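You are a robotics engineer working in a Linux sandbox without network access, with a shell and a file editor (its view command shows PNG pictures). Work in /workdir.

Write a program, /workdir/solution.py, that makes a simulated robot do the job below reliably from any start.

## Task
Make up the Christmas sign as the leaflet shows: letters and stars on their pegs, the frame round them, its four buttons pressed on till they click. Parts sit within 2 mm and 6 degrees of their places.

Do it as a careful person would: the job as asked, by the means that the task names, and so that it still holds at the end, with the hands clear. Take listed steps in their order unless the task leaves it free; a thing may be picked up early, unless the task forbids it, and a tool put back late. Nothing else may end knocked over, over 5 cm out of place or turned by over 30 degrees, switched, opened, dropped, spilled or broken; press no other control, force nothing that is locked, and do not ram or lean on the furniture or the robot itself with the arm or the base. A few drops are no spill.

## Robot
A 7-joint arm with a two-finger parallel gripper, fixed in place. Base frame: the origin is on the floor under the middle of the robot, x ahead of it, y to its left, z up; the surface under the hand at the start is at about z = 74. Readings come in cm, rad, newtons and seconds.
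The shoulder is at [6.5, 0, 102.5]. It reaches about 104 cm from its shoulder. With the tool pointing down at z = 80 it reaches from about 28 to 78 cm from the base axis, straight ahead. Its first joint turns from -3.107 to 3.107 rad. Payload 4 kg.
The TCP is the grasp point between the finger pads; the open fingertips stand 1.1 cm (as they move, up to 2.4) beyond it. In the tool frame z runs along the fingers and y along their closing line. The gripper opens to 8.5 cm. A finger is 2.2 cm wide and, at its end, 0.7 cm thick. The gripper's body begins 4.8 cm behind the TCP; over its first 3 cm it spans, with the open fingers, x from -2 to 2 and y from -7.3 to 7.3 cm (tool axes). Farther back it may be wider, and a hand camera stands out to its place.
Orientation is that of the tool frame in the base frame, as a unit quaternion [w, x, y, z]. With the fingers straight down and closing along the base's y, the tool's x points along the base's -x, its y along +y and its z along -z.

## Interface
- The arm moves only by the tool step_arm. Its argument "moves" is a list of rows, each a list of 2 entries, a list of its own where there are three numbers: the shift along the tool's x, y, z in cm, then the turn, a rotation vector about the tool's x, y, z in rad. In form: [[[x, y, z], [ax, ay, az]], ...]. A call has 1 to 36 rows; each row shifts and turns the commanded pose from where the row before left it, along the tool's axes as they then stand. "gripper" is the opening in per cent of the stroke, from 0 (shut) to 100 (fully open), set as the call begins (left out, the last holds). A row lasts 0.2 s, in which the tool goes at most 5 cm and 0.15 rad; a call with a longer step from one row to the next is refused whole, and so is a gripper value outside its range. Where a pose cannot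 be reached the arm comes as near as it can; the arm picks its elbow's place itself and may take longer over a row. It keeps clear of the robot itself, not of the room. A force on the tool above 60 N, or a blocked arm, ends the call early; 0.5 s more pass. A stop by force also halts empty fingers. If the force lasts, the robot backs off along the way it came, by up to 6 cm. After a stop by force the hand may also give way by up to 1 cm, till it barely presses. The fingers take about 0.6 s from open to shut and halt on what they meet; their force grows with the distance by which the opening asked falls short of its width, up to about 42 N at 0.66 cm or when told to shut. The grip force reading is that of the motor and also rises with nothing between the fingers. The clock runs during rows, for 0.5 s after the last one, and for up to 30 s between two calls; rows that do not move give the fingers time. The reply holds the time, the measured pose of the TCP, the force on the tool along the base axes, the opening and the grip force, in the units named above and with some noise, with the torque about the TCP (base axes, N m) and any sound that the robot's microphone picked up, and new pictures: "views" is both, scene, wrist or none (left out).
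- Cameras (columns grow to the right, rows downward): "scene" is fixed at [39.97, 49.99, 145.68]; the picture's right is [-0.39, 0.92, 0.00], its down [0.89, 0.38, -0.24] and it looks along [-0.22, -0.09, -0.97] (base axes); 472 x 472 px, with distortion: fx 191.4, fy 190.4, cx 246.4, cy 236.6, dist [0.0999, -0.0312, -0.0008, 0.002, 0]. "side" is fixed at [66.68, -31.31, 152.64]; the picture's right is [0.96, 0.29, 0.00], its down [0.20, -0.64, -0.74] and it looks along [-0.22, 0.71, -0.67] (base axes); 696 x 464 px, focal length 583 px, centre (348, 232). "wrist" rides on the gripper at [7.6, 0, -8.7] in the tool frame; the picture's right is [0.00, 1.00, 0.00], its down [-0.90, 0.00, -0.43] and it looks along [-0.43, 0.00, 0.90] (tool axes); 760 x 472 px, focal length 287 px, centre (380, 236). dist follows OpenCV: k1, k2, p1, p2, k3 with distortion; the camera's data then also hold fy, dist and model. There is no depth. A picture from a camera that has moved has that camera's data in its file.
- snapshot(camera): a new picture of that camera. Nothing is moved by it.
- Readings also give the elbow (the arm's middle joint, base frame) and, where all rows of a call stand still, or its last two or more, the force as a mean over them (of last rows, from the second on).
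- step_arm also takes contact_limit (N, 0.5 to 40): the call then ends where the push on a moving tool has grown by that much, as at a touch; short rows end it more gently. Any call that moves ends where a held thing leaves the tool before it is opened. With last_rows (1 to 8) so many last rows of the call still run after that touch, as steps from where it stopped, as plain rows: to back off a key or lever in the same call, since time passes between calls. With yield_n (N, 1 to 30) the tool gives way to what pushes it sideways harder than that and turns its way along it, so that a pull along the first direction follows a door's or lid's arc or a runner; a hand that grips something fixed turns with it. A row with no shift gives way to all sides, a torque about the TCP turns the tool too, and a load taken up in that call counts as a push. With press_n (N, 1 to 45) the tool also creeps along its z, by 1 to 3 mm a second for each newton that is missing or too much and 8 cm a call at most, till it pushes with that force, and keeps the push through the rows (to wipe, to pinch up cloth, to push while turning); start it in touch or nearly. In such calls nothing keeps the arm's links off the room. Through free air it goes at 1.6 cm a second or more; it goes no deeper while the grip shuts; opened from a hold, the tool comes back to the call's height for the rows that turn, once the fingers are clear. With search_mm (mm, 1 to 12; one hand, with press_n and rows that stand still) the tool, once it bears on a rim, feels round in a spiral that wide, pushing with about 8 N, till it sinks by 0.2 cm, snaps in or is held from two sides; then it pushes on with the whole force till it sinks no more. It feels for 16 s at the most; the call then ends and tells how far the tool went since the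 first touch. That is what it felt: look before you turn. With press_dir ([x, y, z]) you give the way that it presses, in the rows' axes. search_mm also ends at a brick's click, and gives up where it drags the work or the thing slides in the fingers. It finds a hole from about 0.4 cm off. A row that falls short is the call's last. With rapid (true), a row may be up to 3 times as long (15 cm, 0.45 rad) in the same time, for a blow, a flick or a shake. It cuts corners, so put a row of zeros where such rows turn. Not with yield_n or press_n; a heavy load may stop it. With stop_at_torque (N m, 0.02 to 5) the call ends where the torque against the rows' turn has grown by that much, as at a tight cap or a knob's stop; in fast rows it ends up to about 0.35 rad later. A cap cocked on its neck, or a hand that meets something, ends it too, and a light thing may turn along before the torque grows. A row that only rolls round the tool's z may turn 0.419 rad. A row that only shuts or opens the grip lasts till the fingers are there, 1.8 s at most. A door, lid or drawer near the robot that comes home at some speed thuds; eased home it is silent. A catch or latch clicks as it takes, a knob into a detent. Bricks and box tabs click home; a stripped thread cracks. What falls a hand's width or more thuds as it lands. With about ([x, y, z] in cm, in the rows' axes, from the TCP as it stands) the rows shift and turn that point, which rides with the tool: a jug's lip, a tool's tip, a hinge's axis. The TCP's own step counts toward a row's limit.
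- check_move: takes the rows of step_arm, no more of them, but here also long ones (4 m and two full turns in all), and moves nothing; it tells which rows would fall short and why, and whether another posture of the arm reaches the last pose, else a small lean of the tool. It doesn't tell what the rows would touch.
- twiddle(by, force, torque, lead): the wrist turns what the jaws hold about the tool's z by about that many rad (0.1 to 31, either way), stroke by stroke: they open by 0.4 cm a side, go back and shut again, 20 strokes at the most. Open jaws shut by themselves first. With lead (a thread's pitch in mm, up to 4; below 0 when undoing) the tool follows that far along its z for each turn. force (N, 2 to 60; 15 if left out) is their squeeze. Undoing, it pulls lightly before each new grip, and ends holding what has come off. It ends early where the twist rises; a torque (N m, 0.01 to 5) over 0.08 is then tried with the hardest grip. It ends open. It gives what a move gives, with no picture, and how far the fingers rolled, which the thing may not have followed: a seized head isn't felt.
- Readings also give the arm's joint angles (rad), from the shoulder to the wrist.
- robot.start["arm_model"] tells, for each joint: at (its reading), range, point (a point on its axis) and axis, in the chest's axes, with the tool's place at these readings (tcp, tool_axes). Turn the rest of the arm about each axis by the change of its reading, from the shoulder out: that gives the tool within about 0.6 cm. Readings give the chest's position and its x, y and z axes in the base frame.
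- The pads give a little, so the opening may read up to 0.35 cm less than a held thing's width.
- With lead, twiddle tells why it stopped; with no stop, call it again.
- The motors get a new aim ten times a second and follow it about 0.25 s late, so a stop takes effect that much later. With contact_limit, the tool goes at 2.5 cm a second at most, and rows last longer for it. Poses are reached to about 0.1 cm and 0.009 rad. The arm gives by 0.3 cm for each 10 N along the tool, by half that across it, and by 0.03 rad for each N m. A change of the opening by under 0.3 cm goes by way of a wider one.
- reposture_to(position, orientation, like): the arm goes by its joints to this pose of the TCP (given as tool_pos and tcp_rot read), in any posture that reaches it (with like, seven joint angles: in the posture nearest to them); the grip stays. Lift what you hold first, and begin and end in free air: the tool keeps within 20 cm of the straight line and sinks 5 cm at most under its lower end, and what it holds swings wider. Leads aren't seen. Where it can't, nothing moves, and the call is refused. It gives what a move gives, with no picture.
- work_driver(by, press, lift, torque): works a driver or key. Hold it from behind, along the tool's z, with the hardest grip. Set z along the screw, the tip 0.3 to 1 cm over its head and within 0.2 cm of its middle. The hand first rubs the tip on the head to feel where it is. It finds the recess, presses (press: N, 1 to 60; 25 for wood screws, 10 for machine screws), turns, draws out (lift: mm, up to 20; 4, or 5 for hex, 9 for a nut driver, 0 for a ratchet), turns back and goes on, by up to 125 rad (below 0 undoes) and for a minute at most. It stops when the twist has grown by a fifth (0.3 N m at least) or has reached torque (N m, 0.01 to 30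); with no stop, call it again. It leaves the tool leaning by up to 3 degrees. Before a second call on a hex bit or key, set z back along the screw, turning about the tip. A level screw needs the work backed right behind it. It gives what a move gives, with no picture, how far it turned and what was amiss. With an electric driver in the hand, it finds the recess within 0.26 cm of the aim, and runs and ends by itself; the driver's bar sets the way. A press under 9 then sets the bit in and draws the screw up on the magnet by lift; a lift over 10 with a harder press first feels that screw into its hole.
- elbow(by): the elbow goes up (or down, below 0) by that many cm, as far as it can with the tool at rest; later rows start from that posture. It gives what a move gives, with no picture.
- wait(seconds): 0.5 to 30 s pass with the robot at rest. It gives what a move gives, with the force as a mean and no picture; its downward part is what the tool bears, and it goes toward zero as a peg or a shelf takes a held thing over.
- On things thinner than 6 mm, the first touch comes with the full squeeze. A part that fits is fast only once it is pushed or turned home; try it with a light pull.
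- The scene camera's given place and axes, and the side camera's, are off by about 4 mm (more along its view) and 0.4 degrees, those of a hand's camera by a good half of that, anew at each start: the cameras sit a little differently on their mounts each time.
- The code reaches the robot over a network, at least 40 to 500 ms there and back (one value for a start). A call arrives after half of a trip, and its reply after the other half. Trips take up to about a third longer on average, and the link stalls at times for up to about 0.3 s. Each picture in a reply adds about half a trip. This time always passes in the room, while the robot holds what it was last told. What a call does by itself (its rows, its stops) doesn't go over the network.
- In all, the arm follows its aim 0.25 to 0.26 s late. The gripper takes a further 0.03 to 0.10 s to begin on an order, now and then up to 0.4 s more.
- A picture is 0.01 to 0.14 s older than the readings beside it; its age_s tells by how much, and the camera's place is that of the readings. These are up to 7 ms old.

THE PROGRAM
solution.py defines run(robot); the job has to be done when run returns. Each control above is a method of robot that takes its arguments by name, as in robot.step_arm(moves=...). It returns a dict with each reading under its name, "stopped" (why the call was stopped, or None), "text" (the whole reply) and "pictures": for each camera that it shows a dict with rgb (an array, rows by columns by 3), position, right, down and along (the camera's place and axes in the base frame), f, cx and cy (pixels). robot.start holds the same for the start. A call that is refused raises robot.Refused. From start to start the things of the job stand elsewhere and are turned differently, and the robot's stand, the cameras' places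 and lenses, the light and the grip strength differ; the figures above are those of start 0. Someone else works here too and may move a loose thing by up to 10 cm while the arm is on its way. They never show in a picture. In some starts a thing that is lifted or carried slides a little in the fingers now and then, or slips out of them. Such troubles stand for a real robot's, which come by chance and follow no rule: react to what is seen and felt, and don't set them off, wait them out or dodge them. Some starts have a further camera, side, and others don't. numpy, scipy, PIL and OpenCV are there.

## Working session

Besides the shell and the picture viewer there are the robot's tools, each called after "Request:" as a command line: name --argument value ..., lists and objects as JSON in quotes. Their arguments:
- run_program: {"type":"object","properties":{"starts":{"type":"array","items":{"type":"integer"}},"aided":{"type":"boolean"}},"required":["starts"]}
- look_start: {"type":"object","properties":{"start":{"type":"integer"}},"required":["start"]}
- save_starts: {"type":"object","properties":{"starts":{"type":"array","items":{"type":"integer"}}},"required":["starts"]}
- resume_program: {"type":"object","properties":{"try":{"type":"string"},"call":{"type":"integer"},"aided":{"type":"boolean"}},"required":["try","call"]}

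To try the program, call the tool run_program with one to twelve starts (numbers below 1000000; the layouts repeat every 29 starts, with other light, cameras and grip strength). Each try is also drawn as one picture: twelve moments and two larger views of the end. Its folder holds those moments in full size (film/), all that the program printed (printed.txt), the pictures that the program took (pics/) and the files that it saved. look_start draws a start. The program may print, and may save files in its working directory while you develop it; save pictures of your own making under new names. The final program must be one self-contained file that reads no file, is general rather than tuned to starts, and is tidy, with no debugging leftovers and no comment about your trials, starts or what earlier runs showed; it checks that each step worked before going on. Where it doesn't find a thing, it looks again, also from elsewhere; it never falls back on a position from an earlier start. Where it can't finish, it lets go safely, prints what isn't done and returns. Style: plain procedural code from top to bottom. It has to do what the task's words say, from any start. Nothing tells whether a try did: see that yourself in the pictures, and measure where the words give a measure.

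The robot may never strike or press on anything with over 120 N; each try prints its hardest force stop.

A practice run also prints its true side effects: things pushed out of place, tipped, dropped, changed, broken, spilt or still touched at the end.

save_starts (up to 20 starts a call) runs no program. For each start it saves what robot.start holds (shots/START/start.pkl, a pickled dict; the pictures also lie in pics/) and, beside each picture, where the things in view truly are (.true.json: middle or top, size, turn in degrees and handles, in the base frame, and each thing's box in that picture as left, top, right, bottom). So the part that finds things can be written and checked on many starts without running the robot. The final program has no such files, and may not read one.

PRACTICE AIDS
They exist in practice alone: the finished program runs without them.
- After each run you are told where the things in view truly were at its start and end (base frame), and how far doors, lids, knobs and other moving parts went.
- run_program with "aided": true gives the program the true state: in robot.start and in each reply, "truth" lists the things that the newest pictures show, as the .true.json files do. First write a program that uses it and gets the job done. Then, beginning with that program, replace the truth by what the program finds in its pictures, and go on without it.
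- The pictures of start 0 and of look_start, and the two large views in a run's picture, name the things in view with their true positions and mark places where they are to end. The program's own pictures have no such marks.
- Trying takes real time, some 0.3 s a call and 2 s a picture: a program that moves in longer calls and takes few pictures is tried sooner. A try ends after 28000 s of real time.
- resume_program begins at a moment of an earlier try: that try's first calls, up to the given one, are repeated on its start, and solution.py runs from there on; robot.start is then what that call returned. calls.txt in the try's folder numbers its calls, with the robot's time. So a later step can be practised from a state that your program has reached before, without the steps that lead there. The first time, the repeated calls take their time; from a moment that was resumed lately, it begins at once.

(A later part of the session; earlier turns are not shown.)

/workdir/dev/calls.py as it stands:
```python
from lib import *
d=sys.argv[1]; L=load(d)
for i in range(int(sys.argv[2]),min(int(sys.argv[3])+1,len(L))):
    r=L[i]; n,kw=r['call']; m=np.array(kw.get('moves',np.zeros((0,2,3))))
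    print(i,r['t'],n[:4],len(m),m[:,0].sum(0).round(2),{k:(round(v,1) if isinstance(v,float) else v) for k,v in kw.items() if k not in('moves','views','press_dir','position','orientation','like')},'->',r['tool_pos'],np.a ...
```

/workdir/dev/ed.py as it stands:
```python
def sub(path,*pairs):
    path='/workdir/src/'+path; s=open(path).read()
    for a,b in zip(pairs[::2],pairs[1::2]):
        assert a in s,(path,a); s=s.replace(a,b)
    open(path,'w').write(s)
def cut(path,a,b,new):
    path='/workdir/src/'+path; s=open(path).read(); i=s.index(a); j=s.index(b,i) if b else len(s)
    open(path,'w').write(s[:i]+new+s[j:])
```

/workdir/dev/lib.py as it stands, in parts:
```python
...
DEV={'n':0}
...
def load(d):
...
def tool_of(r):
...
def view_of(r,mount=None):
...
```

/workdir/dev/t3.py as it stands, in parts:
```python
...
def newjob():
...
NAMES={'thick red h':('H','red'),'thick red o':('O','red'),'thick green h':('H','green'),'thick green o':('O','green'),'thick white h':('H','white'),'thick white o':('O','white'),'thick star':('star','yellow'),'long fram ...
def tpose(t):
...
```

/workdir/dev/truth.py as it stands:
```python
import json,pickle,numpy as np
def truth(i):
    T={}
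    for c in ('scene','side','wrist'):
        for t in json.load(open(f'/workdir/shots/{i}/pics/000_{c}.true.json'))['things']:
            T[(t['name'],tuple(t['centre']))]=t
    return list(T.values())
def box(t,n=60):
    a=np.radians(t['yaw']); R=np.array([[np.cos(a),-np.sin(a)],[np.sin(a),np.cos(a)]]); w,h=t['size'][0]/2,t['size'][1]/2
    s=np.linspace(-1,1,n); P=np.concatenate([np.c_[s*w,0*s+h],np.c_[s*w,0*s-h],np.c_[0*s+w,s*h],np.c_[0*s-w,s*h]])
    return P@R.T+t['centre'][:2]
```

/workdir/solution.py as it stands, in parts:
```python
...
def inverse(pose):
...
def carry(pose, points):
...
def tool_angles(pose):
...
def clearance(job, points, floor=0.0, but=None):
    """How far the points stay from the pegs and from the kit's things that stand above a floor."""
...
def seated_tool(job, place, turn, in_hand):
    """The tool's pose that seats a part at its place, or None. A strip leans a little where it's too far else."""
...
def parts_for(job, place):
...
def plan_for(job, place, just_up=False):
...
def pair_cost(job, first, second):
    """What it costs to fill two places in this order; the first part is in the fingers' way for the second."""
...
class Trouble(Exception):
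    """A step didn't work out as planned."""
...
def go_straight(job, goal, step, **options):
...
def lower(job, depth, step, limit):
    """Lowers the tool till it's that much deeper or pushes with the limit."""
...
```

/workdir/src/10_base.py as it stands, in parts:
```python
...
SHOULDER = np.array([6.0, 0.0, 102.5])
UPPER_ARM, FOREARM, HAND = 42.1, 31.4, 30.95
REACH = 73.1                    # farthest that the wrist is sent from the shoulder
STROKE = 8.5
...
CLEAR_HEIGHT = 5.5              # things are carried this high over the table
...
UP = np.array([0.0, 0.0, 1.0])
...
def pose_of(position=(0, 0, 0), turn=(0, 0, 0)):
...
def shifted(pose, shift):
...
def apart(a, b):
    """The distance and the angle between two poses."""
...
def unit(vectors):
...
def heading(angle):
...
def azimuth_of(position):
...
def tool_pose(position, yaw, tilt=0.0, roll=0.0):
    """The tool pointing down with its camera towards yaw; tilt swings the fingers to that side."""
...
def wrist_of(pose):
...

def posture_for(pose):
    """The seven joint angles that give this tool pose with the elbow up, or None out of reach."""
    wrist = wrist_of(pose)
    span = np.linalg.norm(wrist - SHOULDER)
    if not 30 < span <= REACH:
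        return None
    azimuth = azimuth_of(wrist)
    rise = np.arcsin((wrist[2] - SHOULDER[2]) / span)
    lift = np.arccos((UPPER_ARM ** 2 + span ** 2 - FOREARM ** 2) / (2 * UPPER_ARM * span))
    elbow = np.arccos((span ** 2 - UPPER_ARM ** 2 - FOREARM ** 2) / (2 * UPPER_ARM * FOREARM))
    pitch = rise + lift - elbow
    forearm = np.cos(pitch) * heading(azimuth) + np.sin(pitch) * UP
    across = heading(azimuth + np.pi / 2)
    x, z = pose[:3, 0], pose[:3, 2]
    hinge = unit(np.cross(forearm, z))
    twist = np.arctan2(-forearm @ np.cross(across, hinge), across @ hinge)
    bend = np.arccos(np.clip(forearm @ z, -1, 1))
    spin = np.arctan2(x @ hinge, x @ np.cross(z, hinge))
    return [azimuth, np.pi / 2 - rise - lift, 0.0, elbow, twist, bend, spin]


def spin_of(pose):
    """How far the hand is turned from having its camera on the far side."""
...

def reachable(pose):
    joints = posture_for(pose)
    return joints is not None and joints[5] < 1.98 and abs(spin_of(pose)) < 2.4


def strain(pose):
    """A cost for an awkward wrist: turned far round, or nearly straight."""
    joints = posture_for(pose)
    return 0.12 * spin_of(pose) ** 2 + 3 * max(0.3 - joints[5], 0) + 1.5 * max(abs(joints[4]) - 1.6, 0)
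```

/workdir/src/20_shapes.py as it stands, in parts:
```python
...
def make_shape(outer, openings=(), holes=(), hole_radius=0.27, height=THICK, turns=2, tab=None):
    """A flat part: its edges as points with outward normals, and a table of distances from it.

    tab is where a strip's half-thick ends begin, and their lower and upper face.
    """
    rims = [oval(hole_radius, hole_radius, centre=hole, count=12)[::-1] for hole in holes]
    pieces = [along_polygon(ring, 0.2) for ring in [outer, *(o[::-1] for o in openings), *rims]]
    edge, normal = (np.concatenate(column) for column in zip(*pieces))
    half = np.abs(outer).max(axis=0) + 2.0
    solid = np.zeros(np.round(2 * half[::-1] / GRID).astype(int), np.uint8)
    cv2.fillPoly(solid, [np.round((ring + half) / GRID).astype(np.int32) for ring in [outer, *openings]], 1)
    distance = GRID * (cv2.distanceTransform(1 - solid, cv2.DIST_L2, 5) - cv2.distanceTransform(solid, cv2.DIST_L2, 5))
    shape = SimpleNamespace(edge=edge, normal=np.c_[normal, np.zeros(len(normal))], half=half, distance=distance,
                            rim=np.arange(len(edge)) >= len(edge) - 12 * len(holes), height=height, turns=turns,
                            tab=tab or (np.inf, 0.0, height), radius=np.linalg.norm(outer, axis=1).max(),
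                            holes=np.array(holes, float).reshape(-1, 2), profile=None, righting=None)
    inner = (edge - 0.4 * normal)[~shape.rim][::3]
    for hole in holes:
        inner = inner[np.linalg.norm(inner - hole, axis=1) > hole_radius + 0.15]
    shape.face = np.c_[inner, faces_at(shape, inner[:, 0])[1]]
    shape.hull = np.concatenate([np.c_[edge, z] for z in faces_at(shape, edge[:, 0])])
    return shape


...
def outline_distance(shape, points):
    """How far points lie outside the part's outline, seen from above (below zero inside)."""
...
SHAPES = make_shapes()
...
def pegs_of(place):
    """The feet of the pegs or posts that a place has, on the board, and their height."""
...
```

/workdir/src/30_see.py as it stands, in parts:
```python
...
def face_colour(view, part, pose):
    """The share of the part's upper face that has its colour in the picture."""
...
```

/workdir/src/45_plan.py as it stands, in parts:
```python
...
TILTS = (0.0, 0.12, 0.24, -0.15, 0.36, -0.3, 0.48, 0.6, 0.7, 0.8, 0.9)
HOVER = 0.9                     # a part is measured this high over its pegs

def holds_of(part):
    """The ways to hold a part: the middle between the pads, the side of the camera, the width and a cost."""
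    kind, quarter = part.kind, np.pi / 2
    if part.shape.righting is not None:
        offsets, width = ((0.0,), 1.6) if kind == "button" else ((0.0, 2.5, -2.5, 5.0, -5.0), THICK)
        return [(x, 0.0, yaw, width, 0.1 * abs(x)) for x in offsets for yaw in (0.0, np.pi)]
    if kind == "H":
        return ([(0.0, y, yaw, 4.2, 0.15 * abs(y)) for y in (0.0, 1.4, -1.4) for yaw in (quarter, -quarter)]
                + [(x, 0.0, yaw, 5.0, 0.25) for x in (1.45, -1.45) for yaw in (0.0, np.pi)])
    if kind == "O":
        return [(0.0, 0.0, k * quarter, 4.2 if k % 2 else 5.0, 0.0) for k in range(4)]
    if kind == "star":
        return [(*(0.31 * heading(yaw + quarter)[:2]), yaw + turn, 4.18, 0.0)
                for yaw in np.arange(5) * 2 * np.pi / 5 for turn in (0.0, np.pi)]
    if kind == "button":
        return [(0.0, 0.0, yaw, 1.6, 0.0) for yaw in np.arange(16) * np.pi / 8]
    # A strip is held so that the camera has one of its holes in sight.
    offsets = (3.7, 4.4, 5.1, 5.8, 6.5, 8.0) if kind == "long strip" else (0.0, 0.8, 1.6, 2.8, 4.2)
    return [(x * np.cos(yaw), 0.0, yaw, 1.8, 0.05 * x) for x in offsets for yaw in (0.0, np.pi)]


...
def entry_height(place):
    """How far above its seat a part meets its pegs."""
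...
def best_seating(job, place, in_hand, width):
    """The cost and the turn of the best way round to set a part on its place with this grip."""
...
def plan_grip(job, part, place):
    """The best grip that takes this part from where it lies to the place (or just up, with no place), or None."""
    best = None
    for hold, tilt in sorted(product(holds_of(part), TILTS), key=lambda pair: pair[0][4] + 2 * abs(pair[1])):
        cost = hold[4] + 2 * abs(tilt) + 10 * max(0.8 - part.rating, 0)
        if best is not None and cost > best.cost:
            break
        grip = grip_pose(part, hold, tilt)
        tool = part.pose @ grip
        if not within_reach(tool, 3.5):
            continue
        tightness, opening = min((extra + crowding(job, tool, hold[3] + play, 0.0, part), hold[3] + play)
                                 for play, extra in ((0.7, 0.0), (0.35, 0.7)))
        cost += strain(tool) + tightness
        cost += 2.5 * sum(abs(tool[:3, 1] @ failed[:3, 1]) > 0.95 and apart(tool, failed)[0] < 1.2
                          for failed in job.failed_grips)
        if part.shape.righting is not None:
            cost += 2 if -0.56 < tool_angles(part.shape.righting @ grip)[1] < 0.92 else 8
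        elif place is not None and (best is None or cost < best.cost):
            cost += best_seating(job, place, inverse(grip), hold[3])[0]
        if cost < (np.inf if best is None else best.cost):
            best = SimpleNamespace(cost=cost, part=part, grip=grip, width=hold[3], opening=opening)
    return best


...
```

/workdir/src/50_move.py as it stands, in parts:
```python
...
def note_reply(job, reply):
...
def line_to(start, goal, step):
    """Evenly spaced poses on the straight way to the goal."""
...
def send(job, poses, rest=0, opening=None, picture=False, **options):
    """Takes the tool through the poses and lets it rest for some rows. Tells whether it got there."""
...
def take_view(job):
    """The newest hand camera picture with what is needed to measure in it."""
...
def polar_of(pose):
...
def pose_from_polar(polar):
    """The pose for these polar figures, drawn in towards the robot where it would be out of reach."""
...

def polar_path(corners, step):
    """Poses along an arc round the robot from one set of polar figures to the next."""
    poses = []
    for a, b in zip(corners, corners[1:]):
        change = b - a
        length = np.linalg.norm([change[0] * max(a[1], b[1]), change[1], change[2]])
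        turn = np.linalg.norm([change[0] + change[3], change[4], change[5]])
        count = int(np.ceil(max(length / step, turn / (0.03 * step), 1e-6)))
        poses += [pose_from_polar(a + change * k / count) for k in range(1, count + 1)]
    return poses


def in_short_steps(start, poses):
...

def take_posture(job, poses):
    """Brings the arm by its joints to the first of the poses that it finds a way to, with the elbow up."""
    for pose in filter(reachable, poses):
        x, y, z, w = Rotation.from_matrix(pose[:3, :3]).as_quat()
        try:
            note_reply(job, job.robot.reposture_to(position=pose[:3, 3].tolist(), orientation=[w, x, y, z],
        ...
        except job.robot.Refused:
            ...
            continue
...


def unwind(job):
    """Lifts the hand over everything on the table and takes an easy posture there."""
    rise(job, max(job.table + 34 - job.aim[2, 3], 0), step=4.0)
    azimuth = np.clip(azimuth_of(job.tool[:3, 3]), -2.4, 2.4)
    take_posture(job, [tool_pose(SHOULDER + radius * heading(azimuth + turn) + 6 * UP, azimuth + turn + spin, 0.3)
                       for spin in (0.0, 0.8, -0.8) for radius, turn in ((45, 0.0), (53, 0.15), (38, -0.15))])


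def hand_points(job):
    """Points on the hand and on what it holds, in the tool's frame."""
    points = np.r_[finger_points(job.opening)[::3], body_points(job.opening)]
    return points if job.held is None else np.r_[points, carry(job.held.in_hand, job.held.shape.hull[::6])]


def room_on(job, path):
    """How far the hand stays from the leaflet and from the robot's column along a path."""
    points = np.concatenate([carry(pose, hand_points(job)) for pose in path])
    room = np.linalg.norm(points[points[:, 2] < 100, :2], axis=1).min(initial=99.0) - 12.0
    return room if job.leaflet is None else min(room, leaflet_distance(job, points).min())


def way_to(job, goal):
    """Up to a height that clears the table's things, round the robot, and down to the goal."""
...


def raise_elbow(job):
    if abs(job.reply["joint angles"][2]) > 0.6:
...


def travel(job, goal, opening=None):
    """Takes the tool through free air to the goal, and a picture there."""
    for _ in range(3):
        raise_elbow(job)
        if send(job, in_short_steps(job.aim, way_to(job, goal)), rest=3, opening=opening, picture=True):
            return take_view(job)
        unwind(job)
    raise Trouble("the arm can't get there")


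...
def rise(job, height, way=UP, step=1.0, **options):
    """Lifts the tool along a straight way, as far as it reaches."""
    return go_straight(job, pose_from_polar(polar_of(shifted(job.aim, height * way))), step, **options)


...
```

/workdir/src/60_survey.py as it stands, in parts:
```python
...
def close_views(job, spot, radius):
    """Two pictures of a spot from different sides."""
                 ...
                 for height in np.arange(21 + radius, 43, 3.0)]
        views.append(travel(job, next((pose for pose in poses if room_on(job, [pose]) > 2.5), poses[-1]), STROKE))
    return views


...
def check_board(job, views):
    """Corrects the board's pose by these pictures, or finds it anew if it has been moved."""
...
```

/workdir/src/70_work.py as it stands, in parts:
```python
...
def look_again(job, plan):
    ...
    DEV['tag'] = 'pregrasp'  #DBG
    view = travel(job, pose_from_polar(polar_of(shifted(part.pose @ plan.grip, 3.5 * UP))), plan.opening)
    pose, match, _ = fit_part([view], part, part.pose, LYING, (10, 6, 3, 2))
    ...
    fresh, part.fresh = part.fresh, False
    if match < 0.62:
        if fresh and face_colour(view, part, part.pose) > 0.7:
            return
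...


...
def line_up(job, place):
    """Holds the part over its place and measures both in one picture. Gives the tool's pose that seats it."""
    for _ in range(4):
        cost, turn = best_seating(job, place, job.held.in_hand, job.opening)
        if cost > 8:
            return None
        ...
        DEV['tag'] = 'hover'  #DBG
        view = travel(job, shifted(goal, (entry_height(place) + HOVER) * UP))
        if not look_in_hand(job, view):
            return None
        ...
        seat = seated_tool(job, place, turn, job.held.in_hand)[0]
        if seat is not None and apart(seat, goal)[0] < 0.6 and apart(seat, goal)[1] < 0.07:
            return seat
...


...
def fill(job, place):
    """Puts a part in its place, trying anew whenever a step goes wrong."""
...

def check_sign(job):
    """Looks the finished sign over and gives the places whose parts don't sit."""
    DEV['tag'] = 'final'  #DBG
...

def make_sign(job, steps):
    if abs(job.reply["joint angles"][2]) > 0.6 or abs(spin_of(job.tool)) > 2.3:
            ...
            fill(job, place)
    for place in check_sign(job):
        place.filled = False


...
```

```bash
cd /workdir/dev && python3 calls.py 009_start13 156 167 60 | cut -c1-200; python3 show.py 009_start13 157,158,164,166
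```

```text
156 466.2 step 3 [0. 0. 0.] {'gripper': 29.3} -> [57.85, 54.58, 78.8] [ 2.34  -0.296 -0.133] F [-0.1, 0.1, 0.2] 2.5   
157 467.9 step 5 [-0.87  0.35 -2.85] {} -> [57.8, 54.61, 81.76] [ 2.34  -0.296 -0.133] F [0.1, -0.2, -0.4] 2.5   PIC
158 473.4 step 11 [ -2.5  -21.53   0.4 ] {'gripper': 29.4} -> [43.95, 37.86, 79.97] [ 2.338 -0.003 -0.012] F [0.2, -1.1, -0.8] 2.5   PIC
159 475.3 step 4 [-0.08 -0.13  1.51] {'contact_limit': 8} -> [43.96, 37.69, 78.55] [ 2.338 -0.003 -0.012] F [0.3, -0.4, -0.5] 2.5   
160 477.3 step 7 [ 0.05 -0.02  1.89] {'contact_limit': 6} -> [43.99, 37.7, 76.64] [ 2.338 -0.003 -0.012] F [0.6, 0.5, -0.1] 2.5   
161 478.8 step 3 [0. 0. 0.] {'gripper': 0.0} -> [43.99, 37.7, 76.66] [ 2.338 -0.003 -0.012] F [0.4, 0.3, 0.0] 1.8   
162 480.1 step 3 [ 0.   0.  -2.5] {} -> [43.9, 37.72, 79.17] [ 2.338 -0.003 -0.012] F [0.1, -0.3, -0.9] 1.8   
163 488.0 step 36 [ 0.61  6.2  -2.9 ] {} -> [51.27, 35.94, 82.13] [0.096 0.01  0.004] F [0.1, -0.6, 0.1] 1.8   
164 492.1 step 17 [2.91 0.1  0.7 ] {} -> [54.0, 34.96, 81.41] [-0.758  0.007  0.005] F [-0.2, 0.1, -0.4] 1.8   PIC
165 495.2 elbo 0 [0. 0. 0.] {'by': 20} -> [54.02, 34.91, 81.31] [-0.761  0.003  0.008] F [-1.3, -1.4, -0.5] 1.8   
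166 497.6 step 9 [ 0.39 -0.54 -0.13] {} -> [54.61, 35.3, 81.49] [-0.793 -0.113  0.007] F [-0.6, 0.1, -0.7] 1.8   PIC
167 499.2 step 3 [-0.2   0.14 -0.09] {'contact_limit': 8} -> [54.34, 35.34, 81.65] [-0.795 -0.08   0.01 ] F [-0.9, -0.2, -0.9] 1.8   
```

View /tmp/a.png

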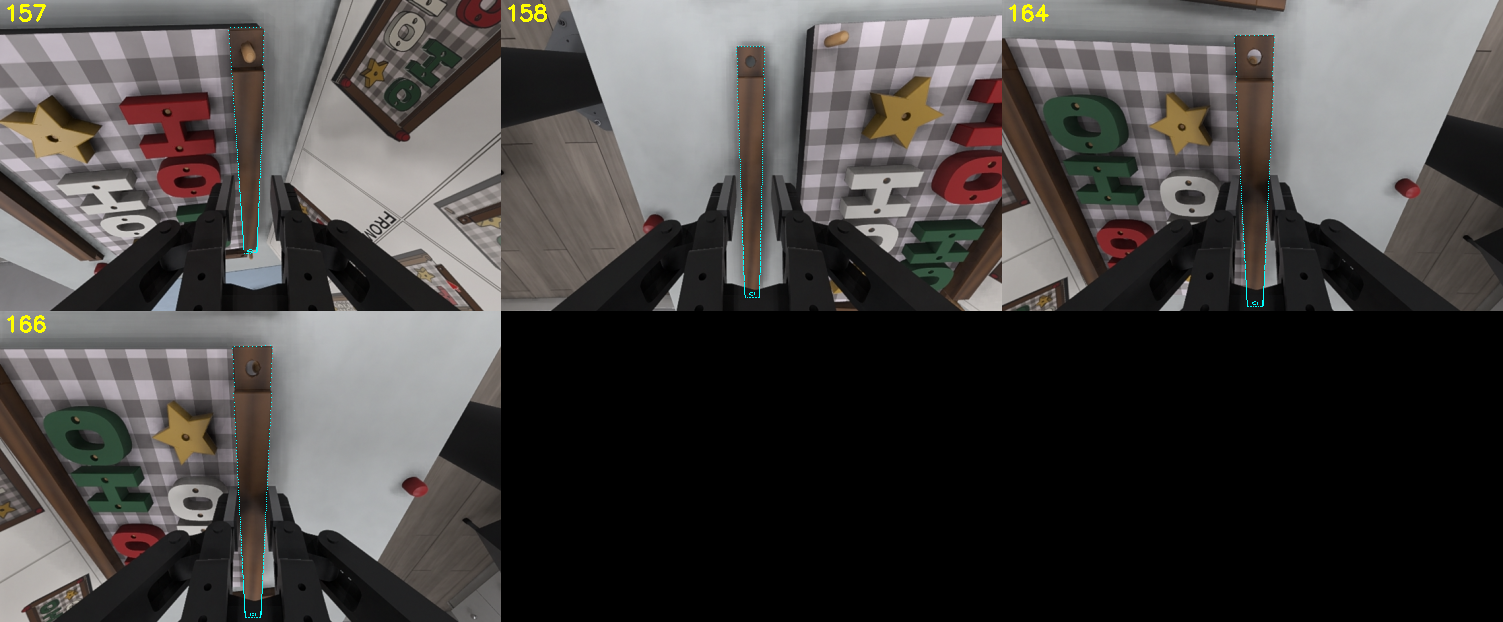

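```bash
cd /workdir/dev && python3 show.py 009_start24 132,136,142,150 200,560,130,400 1.4; cp /tmp/a.png /tmp/b.png; python3 calls.py 009_start24 131 143 60 | cut -c1-170
```

```text
131 413.9 step 5 [ 0.  0. -3.] {} -> [45.31, 41.93, 81.39] [ 0.922  0.    -0.004] F [-0.1, -0.3, 0.2] 4.89   PIC
132 418.2 step 15 [27.4  -3.98 11.4 ] {'gripper': 57.4} -> [69.7, 62.83, 79.98] [ 0.172  0.795 -0.   ] F [0.0, -0.5, 0.2] 4.89   PIC
133 419.9 step 3 [ 1.72  0.   -1.67] {} -> [69.61, 62.84, 82.45] [0.171 0.796 0.002] F [0.8, 0.2, -0.2] 4.89   
134 422.7 step 9 [ -6.66   2.11 -10.1 ] {'gripper': 100.0} -> [58.25, 59.84, 86.21] [-0.076  0.45  -0.001] F [0.0, 0.0, 0.6] 8.52   PIC
135 427.6 step 19 [ 2.32 12.11 -5.54] {'gripper': 100.0} -> [67.0, 48.87, 92.13] [ 1.6    0.451 -0.001] F [-1.3, -0.3, -0.7] 8.52   PIC
136 434.4 step 21 [  1.86 -19.05  19.22] {'gripper': 57.4} -> [69.68, 62.86, 80.02] [0.169 0.8   0.   ] F [-0.1, 0.0, 0.4] 4.92   PIC
137 436.0 step 3 [ 1.72  0.   -1.67] {} -> [69.64, 62.74, 82.38] [0.169 0.798 0.   ] F [-0.2, -0.5, -0.1] 4.92   
138 439.1 elbo 0 [0. 0. 0.] {'by': 20} -> [69.67, 62.77, 82.42] [0.169 0.8   0.   ] F [-0.5, 0.1, 0.6] 4.92   
139 442.1 step 9 [ -6.66   2.14 -10.11] {'gripper': 100.0} -> [58.23, 59.8, 86.16] [-0.076  0.448 -0.001] F [-0.5, 0.1, 1.0] 8.54   PIC
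140 447.0 step 19 [ 2.32 12.1  -5.54] {'gripper': 100.0} -> [66.98, 48.88, 92.16] [ 1.606  0.449 -0.004] F [0.0, 0.0, 0.4] 8.54   PIC
141 449.2 elbo 0 [0. 0. 0.] {'by': 20} -> [66.98, 48.88, 92.18] [ 1.605  0.449 -0.003] F [0.1, -0.5, -0.9] 8.54   
142 453.6 step 16 [ 0.16 -3.2  13.53] {'gripper': 57.4} -> [67.51, 56.39, 80.14] [ 0.331  0.479 -0.   ] F [0.0, -0.5, 0.2] 4.94   PIC
143 455.6 step 4 [-0.65  0.09  1.49] {'contact_limit': 8} -> [67.66, 56.33, 78.54] [ 0.331  0.479 -0.   ] F [-0.2, 0.2, 0.2] 4.94   
```

View /tmp/b.png

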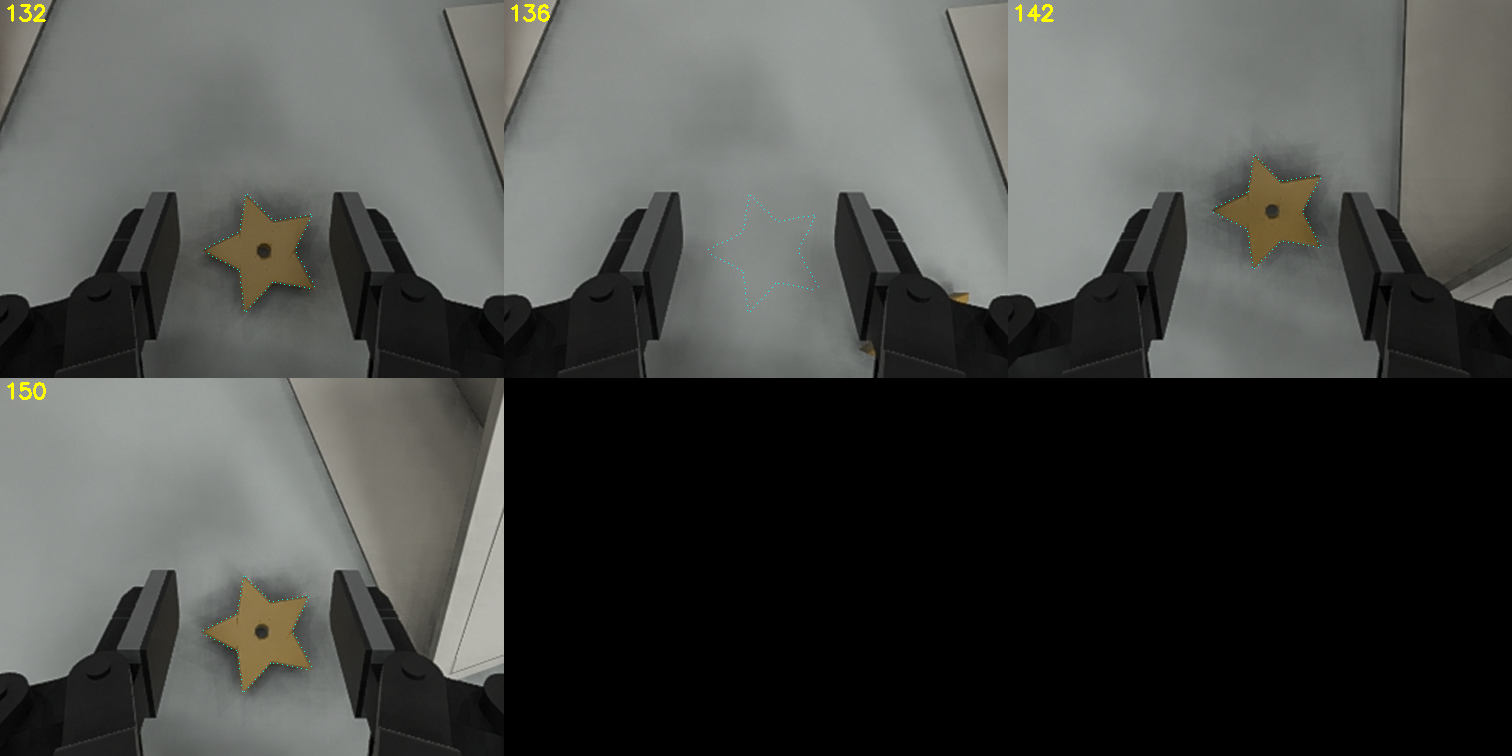

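```bash
cd /workdir && rm -rf /tmp/src_009 && cp -r src /tmp/src_009 && cat > /tmp/e1.py <<'E'
from ed import *
cut('10_base.py','def posture_for(pose):','    azimuth = azimuth_of(wrist)','''def tool_at(joints):
    """The tool's pose at these seven joint angles."""
    pose = pose_of(SHOULDER, joints[0] * UP)
    for bend, length, twist in zip(joints[1::2], (UPPER_ARM, FOREARM, HAND), joints[2::2]):
        pose = pose @ pose_of(turn=(0, bend, 0)) @ pose_of(length * UP, -twist * UP)
    return pose @ pose_of(turn=np.pi * UP)


def posture_for(pose):
    """The seven joint angles that give this tool pose with the elbow up."""
    wrist = wrist_of(pose)
    span = np.clip(np.linalg.norm(wrist - SHOULDER), 20, REACH)
''')
sub('10_base.py','np.arcsin((wrist[2] - SHOULDER[2]) / span)','np.arcsin(unit(wrist - SHOULDER)[2])')
cut('10_base.py','def reachable(pose):',None,'''def reachable(pose):
    return (30 < np.linalg.norm(wrist_of(pose) - SHOULDER) <= REACH + 0.01 and posture_for(pose)[5] < 1.98
            and abs(spin_of(pose)) < 2.4)


def wrist_risk(pose):
    """A cost for a wrist that is nearly straight or bent backwards, where it may flip over."""
    twist, bend = posture_for(pose)[4:6]
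    return 4 * max(0.35 - bend, 0) + 2 * max(abs(twist) - 1.4, 0)


def strain(pose):
    return 0.12 * spin_of(pose) ** 2 + wrist_risk(pose)


''')
cut('50_move.py','def take_posture(job, poses):','def hand_points(job):','''def unwind(job):
    """Lifts the hand over everything on the table and takes an easy posture there, by the joints in short legs."""
    rise(job, max(job.table + 34 - job.aim[2, 3], 0), step=4.0)
    now = np.array(job.reply["joint angles"])
    easy = np.array([np.clip(azimuth_of(job.tool[:3, 3]), -2.4, 2.4), 0.12, 0.0, 1.65, 0.0, 1.07, 0.0])
    for lift in np.arange(0.0, 1.5, 0.2):
        legs = np.linspace(now - (0, lift, 0, 0, 0, 0, 0), easy, int(np.abs(now - easy).max() / 0.9) + 2)
        if min(tool_at(joints)[2, 3] for joints in legs) > job.table + 31:
            break
    for joints in legs if lift else legs[1:]:
        x, y, z, w = Rotation.from_matrix(tool_at(joints)[:3, :3]).as_quat()
        try:
            note_reply(job, job.robot.reposture_to(position=tool_at(joints)[:3, 3].tolist(), orientation=[w, x, y, z],
                                                   like=joints.tolist()))
        except job.robot.Refused as refusal:
            print(refusal)
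        print('   leg', DEV['n'], joints.round(2), job.reply["joint angles"], job.tool[:3, 3].round(1))  #DBG
    job.aim = job.tool.copy()


''')
cut('50_move.py','def way_to(job, goal):','def raise_elbow(job):','''def droop_of(shape):
    """How far a part's end may sink when it swings in the fingers."""
    return 0.14 * shape.radius if shape.radius > 5 else 0.0


def way_round(job, start, end, detour, spun, most_tilt):
    """Up to a height that clears the table's things, round the robot, and down to the end.

    spun is how much of its spin the hand has made when it sets out and when it arrives.
    """
    corners = start + (end - start) * np.array([[0.0], [0.15], [0.85], [1.0]])
    corners[1:3, 3] = start[3] + (end[3] - start[3]) * np.array(spun)
    corners[1:3, 4] = np.minimum(corners[1:3, 4], most_tilt)
    lowest = min((hand_points(job) @ pose_from_polar(corner)[2, :3]).min() for corner in corners)
    height, step = (CLEAR_HEIGHT, 4.0) if job.held is None else (CLEAR_HEIGHT + droop_of(job.held.shape), 2.2)
    corners[:, 2] = np.maximum(corners[:, 2], job.table + height - lowest)
    corners[1:3, 1:3] += detour
    return polar_path([start, *corners, end], step)


def way_to(job, goal):
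    """A way to the goal that leaves room round the hand and keeps the wrist from flipping."""
    distance, angle = apart(job.aim, goal)
    if distance < 4.0 and angle < 0.15 and np.linalg.norm((goal - job.aim)[:2, 3]) < 0.8:
        return line_to(job.aim, goal, 1.5)
    room = min(2.5, room_on(job, [job.aim, goal]) - 0.2)
    risk = max(wrist_risk(job.aim), wrist_risk(goal)) + 0.1
    swings = [((0.15, 0.85), 1.0), ((1.0, 1.0), 1.0), ((0.0, 0.0), 1.0), ((0.0, 1.0), 0.3), ((0.0, 1.0), 0.0)]
    options = []
    for detour, swing in product([(0, 0), (-6, 0), (6, 0), (-12, 4), (-12, 14)], swings):
        path = way_round(job, polar_of(job.aim), polar_of(goal), detour, *swing)
        cost = 5 * max(room - room_on(job, path), 0) + max(max(map(wrist_risk, path)) - risk, 0)
        options.append((cost, len(options), path))
        if cost == 0:
            break
    if len(options) > 1: print('   way', DEV['n'], min(options)[1], round(min(options)[0], 2), round(options[0][0], 2))  #DBG
    return min(options)[2]


''')
sub('50_move.py','''    for _ in range(3):
        raise_elbow(job)
        if send(job, in_short_steps(job.aim, way_to(job, goal)), rest=3, opening=opening, picture=True):
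            return take_view(job)
        unwind(job)
''','''    for attempt in range(3):
        raise_elbow(job)
        arrived = send(job, in_short_steps(job.aim, way_to(job, goal)), rest=3, opening=opening, picture=True)
        flipped = job.reply["joint angles"][5] < 0 and job.held is None and attempt == 0
        if arrived and not flipped:
            return take_view(job)
        print('   unwind', DEV['n'], arrived, job.reply["joint angles"], polar_of(job.tool).round(2))  #DBG
        unwind(job)
''')
sub('60_survey.py','''        views.append(travel(job, next((pose for pose in poses if room_on(job, [pose]) > 2.5), poses[-1]), STROKE))
''','''        easy = (pose for pose in poses if room_on(job, [pose]) > 2.5 and reachable(pose) and wrist_risk(pose) == 0)
        views.append(travel(job, next(easy, poses[-1]), STROKE))
''')
sub('45_plan.py','def holds_of(part):','def holds_of(part, tilt):',
'''    if kind == "star":
        return [(*(0.31 * heading(yaw + quarter)[:2]), yaw + turn, 4.18, 0.0)
                for yaw in np.arange(5) * 2 * np.pi / 5 for turn in (0.0, np.pi)]
''','''    if kind == "star":
        # An upright pad lies between two points; a tilted one would ride up on them, so it takes one point.
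        offset, side, width = (0.31, quarter, 4.18) if abs(tilt) < 0.2 else (0.74, 0.0, 4.55)
        return [(*(offset * heading(point)[:2]), point + side + turn, width, 0.0)
                for point in quarter + np.arange(5) * 2 * np.pi / 5 for turn in (0.0, np.pi)]
''',
'''    for hold, tilt in sorted(product(holds_of(part), TILTS), key=lambda pair: pair[0][4] + 2 * abs(pair[1])):
''','''    choices = [(hold, tilt) for tilt in TILTS for hold in holds_of(part, tilt)]
    for hold, tilt in sorted(choices, key=lambda choice: choice[0][4] + 2 * abs(choice[1])):
''')
sub('70_work.py','''    if match < 0.62:
        if fresh''','''    if match < (0.42 if apart(pose, part.pose)[0] < 0.1 else 0.62):
        if fresh''',
'''    for _ in range(4):
        cost, turn = best_seating(job, place, job.held.in_hand, job.opening)
''','''    for leeway in (droop_of(place.shape), 0.0, 0.0, 0.0, 0.0):
        cost, turn = best_seating(job, place, job.held.in_hand, job.opening)
''',
'''        view = travel(job, shifted(goal, (entry_height(place) + HOVER) * UP))
''','''        view = travel(job, in_reach(shifted(goal, (entry_height(place) + HOVER + leeway) * UP)))
''',
'''        if seat is not None and apart(seat, goal)[0] < 0.6''','''        if not leeway and seat is not None and apart(seat, goal)[0] < 0.6''',
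'pose_from_polar(polar_of(shifted(part.pose @ plan.grip, 3.5 * UP)))','in_reach(shifted(part.pose @ plan.grip, 3.5 * UP))')
sub('50_move.py','pose_from_polar(polar_of(shifted(job.aim, height * way)))','in_reach(shifted(job.aim, height * way))',
'def polar_path(corners, step):','''def in_reach(pose):
    return pose_from_polar(polar_of(pose))


def polar_path(corners, step):''')
cut('70_work.py','def check_sign(job):','def make_sign(job, steps):','''def empty_places(job, places, spot, radius):
    """Those of the places round a spot in which neither of two pictures shows the part."""
    DEV['tag'] = 'final'  #DBG
    views = close_views(job, spot, radius)
    check_board(job, views)
    print('   final', [round(max(face_colour(view, p, job.board @ p.pose) for view in views), 2) for p in places])  #DBG
    return [place for place in places if max(face_colour(view, place, job.board @ place.pose) for view in views) < 0.6]


def check_sign(job):
    """Looks the finished sign over and puts back what has come off."""
    for place in empty_places(job, job.places, job.board[:3, 3], 12):
        spot = (job.board @ place.pose)[:3, 3]
        if empty_places(job, [place], spot, place.shape.radius):
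            place.filled, job.lost_at = False, spot
            fill(job, place)


''')
sub('70_work.py','''    for place in check_sign(job):
        place.filled = False
''','''    check_sign(job)
''')
E
cd dev && PYTHONPATH=. python3 /tmp/e1.py && cat > /tmp/t1.py <<'E'
from lib import *
for d in ('009_start24','009_start15'):
    L=load(d); e=[apart(tool_at(np.array(r['joint angles'])),tool_of(r)) for r in L]
    print(np.max(e,axis=0),np.median(e,axis=0))
T=tool_pose((50,20,85),1.0,0.4); print(apart(tool_at(np.array(posture_for(T))),T))
for d in sorted(glob.glob('/workdir/runs/009*')):
    d=d.split('/')[-1]
    L=load(d); D=pickle.load(open(f'/workdir/runs/{d}/dev.pkl','rb')); job=SimpleNamespace(**D['job'])
    ids=[i for i,r in enumerate(L) if r['tag']=='final' and 'wrist' in r][:2]
    if not ids: continue
    views=[view_of(L[i],job.mount) for i in ids]
    print(d,[round(float(max(face_colour(v,p,job.board@p.pose) for v in views)),2) for p in job.places])
E
PYTHONPATH=. python3 /tmp/t1.py; cat t7.py
```

```text
from t3 import *
from truth import truth
def setup(i):
    T=truth(i); job=newjob(); job.board=tpose([t for t in T if 'board' in t['name']][0]); job.failed_grips=[]; job.clutter=np.zeros((0,3))
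    job.loose=[SimpleNamespace(kind=NAMES[t['name']][0],colour=NAMES[t['name']][1],shape=SHAPES[NAMES[t['name']][0]],pose=tpose(t),rating=1,fresh=False) for t in T if t['name'] in NAMES]
    job.peg_tops=np.concatenate([pegs_of(p)[0]+pegs_of(p)[1]*UP for p in job.places if p.shape.radius<5])
    return job
if __name__=='__main__':
  for i in range(29):
    job=setup(i); P=job.places; out=[]; t0=time.time()
    for k in (0,2,4):
        if pair_cost(job,P[k+1],P[k])+0.5<pair_cost(job,P[k],P[k+1]): P[k],P[k+1]=P[k+1],P[k]
        for p in P[k:k+2]: p.filled=True
    for p in P: p.filled=False
    for p in P[:15]:
        pl=plan_for(job,p)
        if pl is None: out.append(p.kind[0]+('NONE' if parts_for(job,p) else '-'))
        else:
            out.append(f'{p.kind[0]}{pl.cost:.1f}'); job.loose.remove(pl.part) if False else None; job.loose=[q for q in job.loose if q is not pl.part]
        p.filled=True
    print(i,*out,f'{time.time()-t0:.0f}s')Traceback (most recent call last):
  File "/tmp/t1.py", line 1, in <module>
    from lib import *
  File "/workdir/dev/lib.py", line 3, in <module>
    for _f in sorted(glob.glob('/workdir/src/*.py')): exec(compile(open(_f).read(),_f,'exec'))
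                                                      ~~~~^^^^^^^^^^^^^^^^^^^^^^^^^^^^^^^^^^^^
  File "/workdir/src/10_base.py", line 9, in <module>
    import cv2
ModuleNotFoundError: No module named 'cv2'
```

```bash
cd /workdir/dev && echo $PYTHONPATH; PYTHONPATH=.:$PYTHONPATH python3 /tmp/t1.py; grep -n "def newjob" -A5 t3.py
```

```text
[2.325 0.004] [1.584 0.002]
[2.285 0.004] [0.406 0.002]
(np.float64(2.2748467065386707e-14), np.float64(3.115678627388411e-16))
009_start1 [1.0, 1.0, 1.0, 1.0, 1.0, 1.0, 0.81, 0.89, 0.93, 0.91, 0.85, 0.84, 1.0, 1.0, 1.0, 1.0]
009_start12 [1.0, 1.0, 1.0, 1.0, 1.0, 1.0, 0.89, 0.93, 0.93, 0.9, 0.85, 0.84, 1.0, 1.0, 1.0, 1.0]
009_start13 [1.0, 1.0, 1.0, 1.0, 1.0, 1.0, 0.78, 0.89, 0.94, 0.89, 0.87, 0.87, 1.0, 1.0, 1.0, 1.0]
009_start15 [1.0, 1.0, 1.0, 1.0, 1.0, 1.0, 0.78, 0.74, 0.94, 0.92, 0.88, 0.85, 1.0, 1.0, 1.0, 1.0]
009_start3 [1.0, 1.0, 1.0, 1.0, 1.0, 1.0, 0.81, 0.85, 0.95, 0.9, 0.92, 0.87, 1.0, 1.0, 1.0, 1.0]
009_start5 [1.0, 1.0, 1.0, 1.0, 1.0, 1.0, 0.81, 0.89, 0.93, 0.89, 0.87, 0.84, 1.0, 1.0, 1.0, 1.0]
009_start7 [1.0, 1.0, 1.0, 1.0, 1.0, 1.0, 0.81, 0.89, 0.93, 0.9, 0.87, 0.88, 1.0, 1.0, 1.0, 1.0]
2:def newjob():
3-    steps=board_places()
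4-    return SimpleNamespace(table=74.0,board=None,leaflet=None,held=None,places=[p for s in steps for p in s],mount=nominal_mount())
5-def draw(view,items):
6-    im=view.rgb.astype(np.uint8).copy(); im[view.clear==0]=im[view.clear==0]//2+np.array([0,0,60],np.uint8)
7-    for pts,c in items:
```

```bash
cd /workdir/dev && cat > /tmp/e2.py <<'E'
from ed import *
sub('20_shapes.py','''    inner = (edge - 0.4 * normal)[~shape.rim][::3]
''','''    inner = (edge - 0.4 * normal)[~shape.rim]
    inner = inner[outline_distance(shape, inner) < -0.28][::3]
''')
E
PYTHONPATH=.:$PYTHONPATH python3 /tmp/e2.py; PYTHONPATH=.:$PYTHONPATH python3 /tmp/t1.py | tail -3
cat > tiptail.py <<'E'


_fill = fill
def fill(job, place):
    if place.kind in ('H', 'O', 'star'): return
    DEV['count'] = DEV.get('count', -1) + 1
    if DEV['count'] in (1, 3, 7): return _fill(job, place)
    if DEV['count'] in (0, 4):
        az = azimuth_of(job.board[:3, 3])
        travel(job, pose_from_polar([az, 46, 92, -0.95, 0.45, 0]))
        send(job, in_short_steps(job.aim, polar_path([polar_of(job.aim), np.array([az, 44, 90, 0, 0.8, 0]), np.array([az, 48, 90, 1.1, 0.7, 0])], 4.0)), rest=2)
        print('FLIP', job.reply['joint angles'])
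        if DEV['count'] == 4:
            send(job, in_short_steps(job.aim, polar_path([polar_of(job.aim), np.array([az, 52, 86, 0.7, 0.0, 0]), np.array([az, 55, 84, -1.3, 0.0, 0])], 4.0)), rest=2)
            print('STUCK', job.reply['joint angles'])
    def drop(job):
        del DEV['after_pick']
        held = job.held
        up = SimpleNamespace(**vars(held.shape))
        up.righting = pose_of(turn=(1.08, 0, 0)) if held.kind != 'button' else pose_of(turn=(0, -1.15, 0))
        if DEV['count'] == 6:
            spot = job.board @ pose_of((2, 1, 0))
            travel(job, tool_pose(spot[:3, 3] + 8 * UP, azimuth_of(spot[:3, 3]), 0.5))
            job.lost_at, job.held = carry(job.tool, held.in_hand[:3, 3]), None
            send(job, [], rest=3, opening=4.0)
        elif held.kind == 'button':
            spot = min(job.spots, key=lambda s: abs(np.linalg.norm((s[:3, 3] - SHOULDER)[:2]) - 66) + 5 * max(4 - clearance(job, s[None, :3, 3] + UP), 0))
            travel(job, tool_pose(spot[:3, 3] + 5 * UP, azimuth_of(spot[:3, 3]) + 0.8, tool_angles(job.tool)[1] + 1.0))
            lower(job, 2.5, 0.3, 3)
            job.lost_at, job.held = carry(job.tool, held.in_hand[:3, 3]), None
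            send(job, [], rest=3, opening=2.4)
        else:
            rise(job, 7.0)
            go_straight(job, job.aim @ pose_of(turn=(0.8 * (1 if DEV['count'] else -1), 0, 0)), 1.0, rest=2)
            job.lost_at, job.held = carry(job.tool, held.in_hand[:3, 3]), None
            send(job, [], rest=3, opening=4.0)
        raise Trouble('DROPPED ON PURPOSE')
    DEV['after_pick'] = drop
    _fill(job, place)
def check_sign(job): pass
E
cd .. && cat src/*.py dev/tiptail.py dev/logtail.py > solution.py && python3 -c "import ast;ast.parse(open('solution.py').read())"
cd dev && cat > t7.py <<'E'
from t3 import *
from truth import truth
def setup(i):
    T=truth(i); job=newjob(); job.board=tpose([t for t in T if 'board' in t['name']][0]); job.failed_grips=[]; job.clutter=np.zeros((0,3))
    job.loose=[SimpleNamespace(kind=NAMES[t['name']][0],colour=NAMES[t['name']][1],shape=SHAPES[NAMES[t['name']][0]],pose=tpose(t),rating=1,fresh=False) for t in T if t['name'] in NAMES]
    job.peg_tops=np.concatenate([pegs_of(p)[0]+pegs_of(p)[1]*UP for p in job.places if p.shape.radius<5])
    return job
if __name__=='__main__':
  for i in range(int(sys.argv[1]),29,2):
    job=setup(i); P=job.places; out=[]; t0=time.time()
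    for k in (0,2,4):
        if pair_cost(job,P[k+1],P[k])+0.5<pair_cost(job,P[k],P[k+1]): P[k],P[k+1]=P[k+1],P[k]
        for p in P[k:k+2]: p.filled=True
    for p in P: p.filled=False
    for p in P[:15]:
        pl=plan_for(job,p)
        if pl is None: out.append(p.kind[0]+('NONE' if parts_for(job,p) else '-'))
        else:
            job.loose=[q for q in job.loose if q is not pl.part]
            job.held=SimpleNamespace(shape=p.shape,in_hand=inverse(pl.grip)); job.opening=pl.width
            job.aim=shifted(pl.part.pose@pl.grip,2.5*UP)
            goal=shifted(seated_tool(job,p,best_seating(job,p,job.held.in_hand,pl.width)[1],job.held.in_hand)[0],2*UP)
            so=sys.stdout; sys.stdout=open('/dev/null','w'); path=way_to(job,goal); sys.stdout=so; job.held=None
            risk=max(map(wrist_risk,path)); top=max(q[2,3] for q in path)-74
            out.append(f'{p.kind[0]}{pl.cost:.1f}'+(f'(r{risk:.1f})' if risk>0.3 else '')+(f'(z{top:.0f})' if top>11.5 else ''))
        p.filled=True
    print(i,*out,flush=True)
E
(python3 t7.py 0 > /tmp/t7a.txt 2>&1 &) ; (python3 t7.py 1 > /tmp/t7b.txt 2>&1 &)
```

```text
009_start3 [1.0, 1.0, 1.0, 1.0, 1.0, 1.0, 0.81, 0.85, 0.95, 0.9, 0.92, 0.87, 1.0, 1.0, 1.0, 1.0]
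009_start5 [1.0, 1.0, 1.0, 1.0, 1.0, 1.0, 0.81, 0.89, 0.93, 0.89, 0.87, 0.84, 1.0, 1.0, 1.0, 1.0]
009_start7 [1.0, 1.0, 1.0, 1.0, 1.0, 1.0, 0.81, 0.89, 0.93, 0.9, 0.87, 0.88, 1.0, 1.0, 1.0, 1.0]
```

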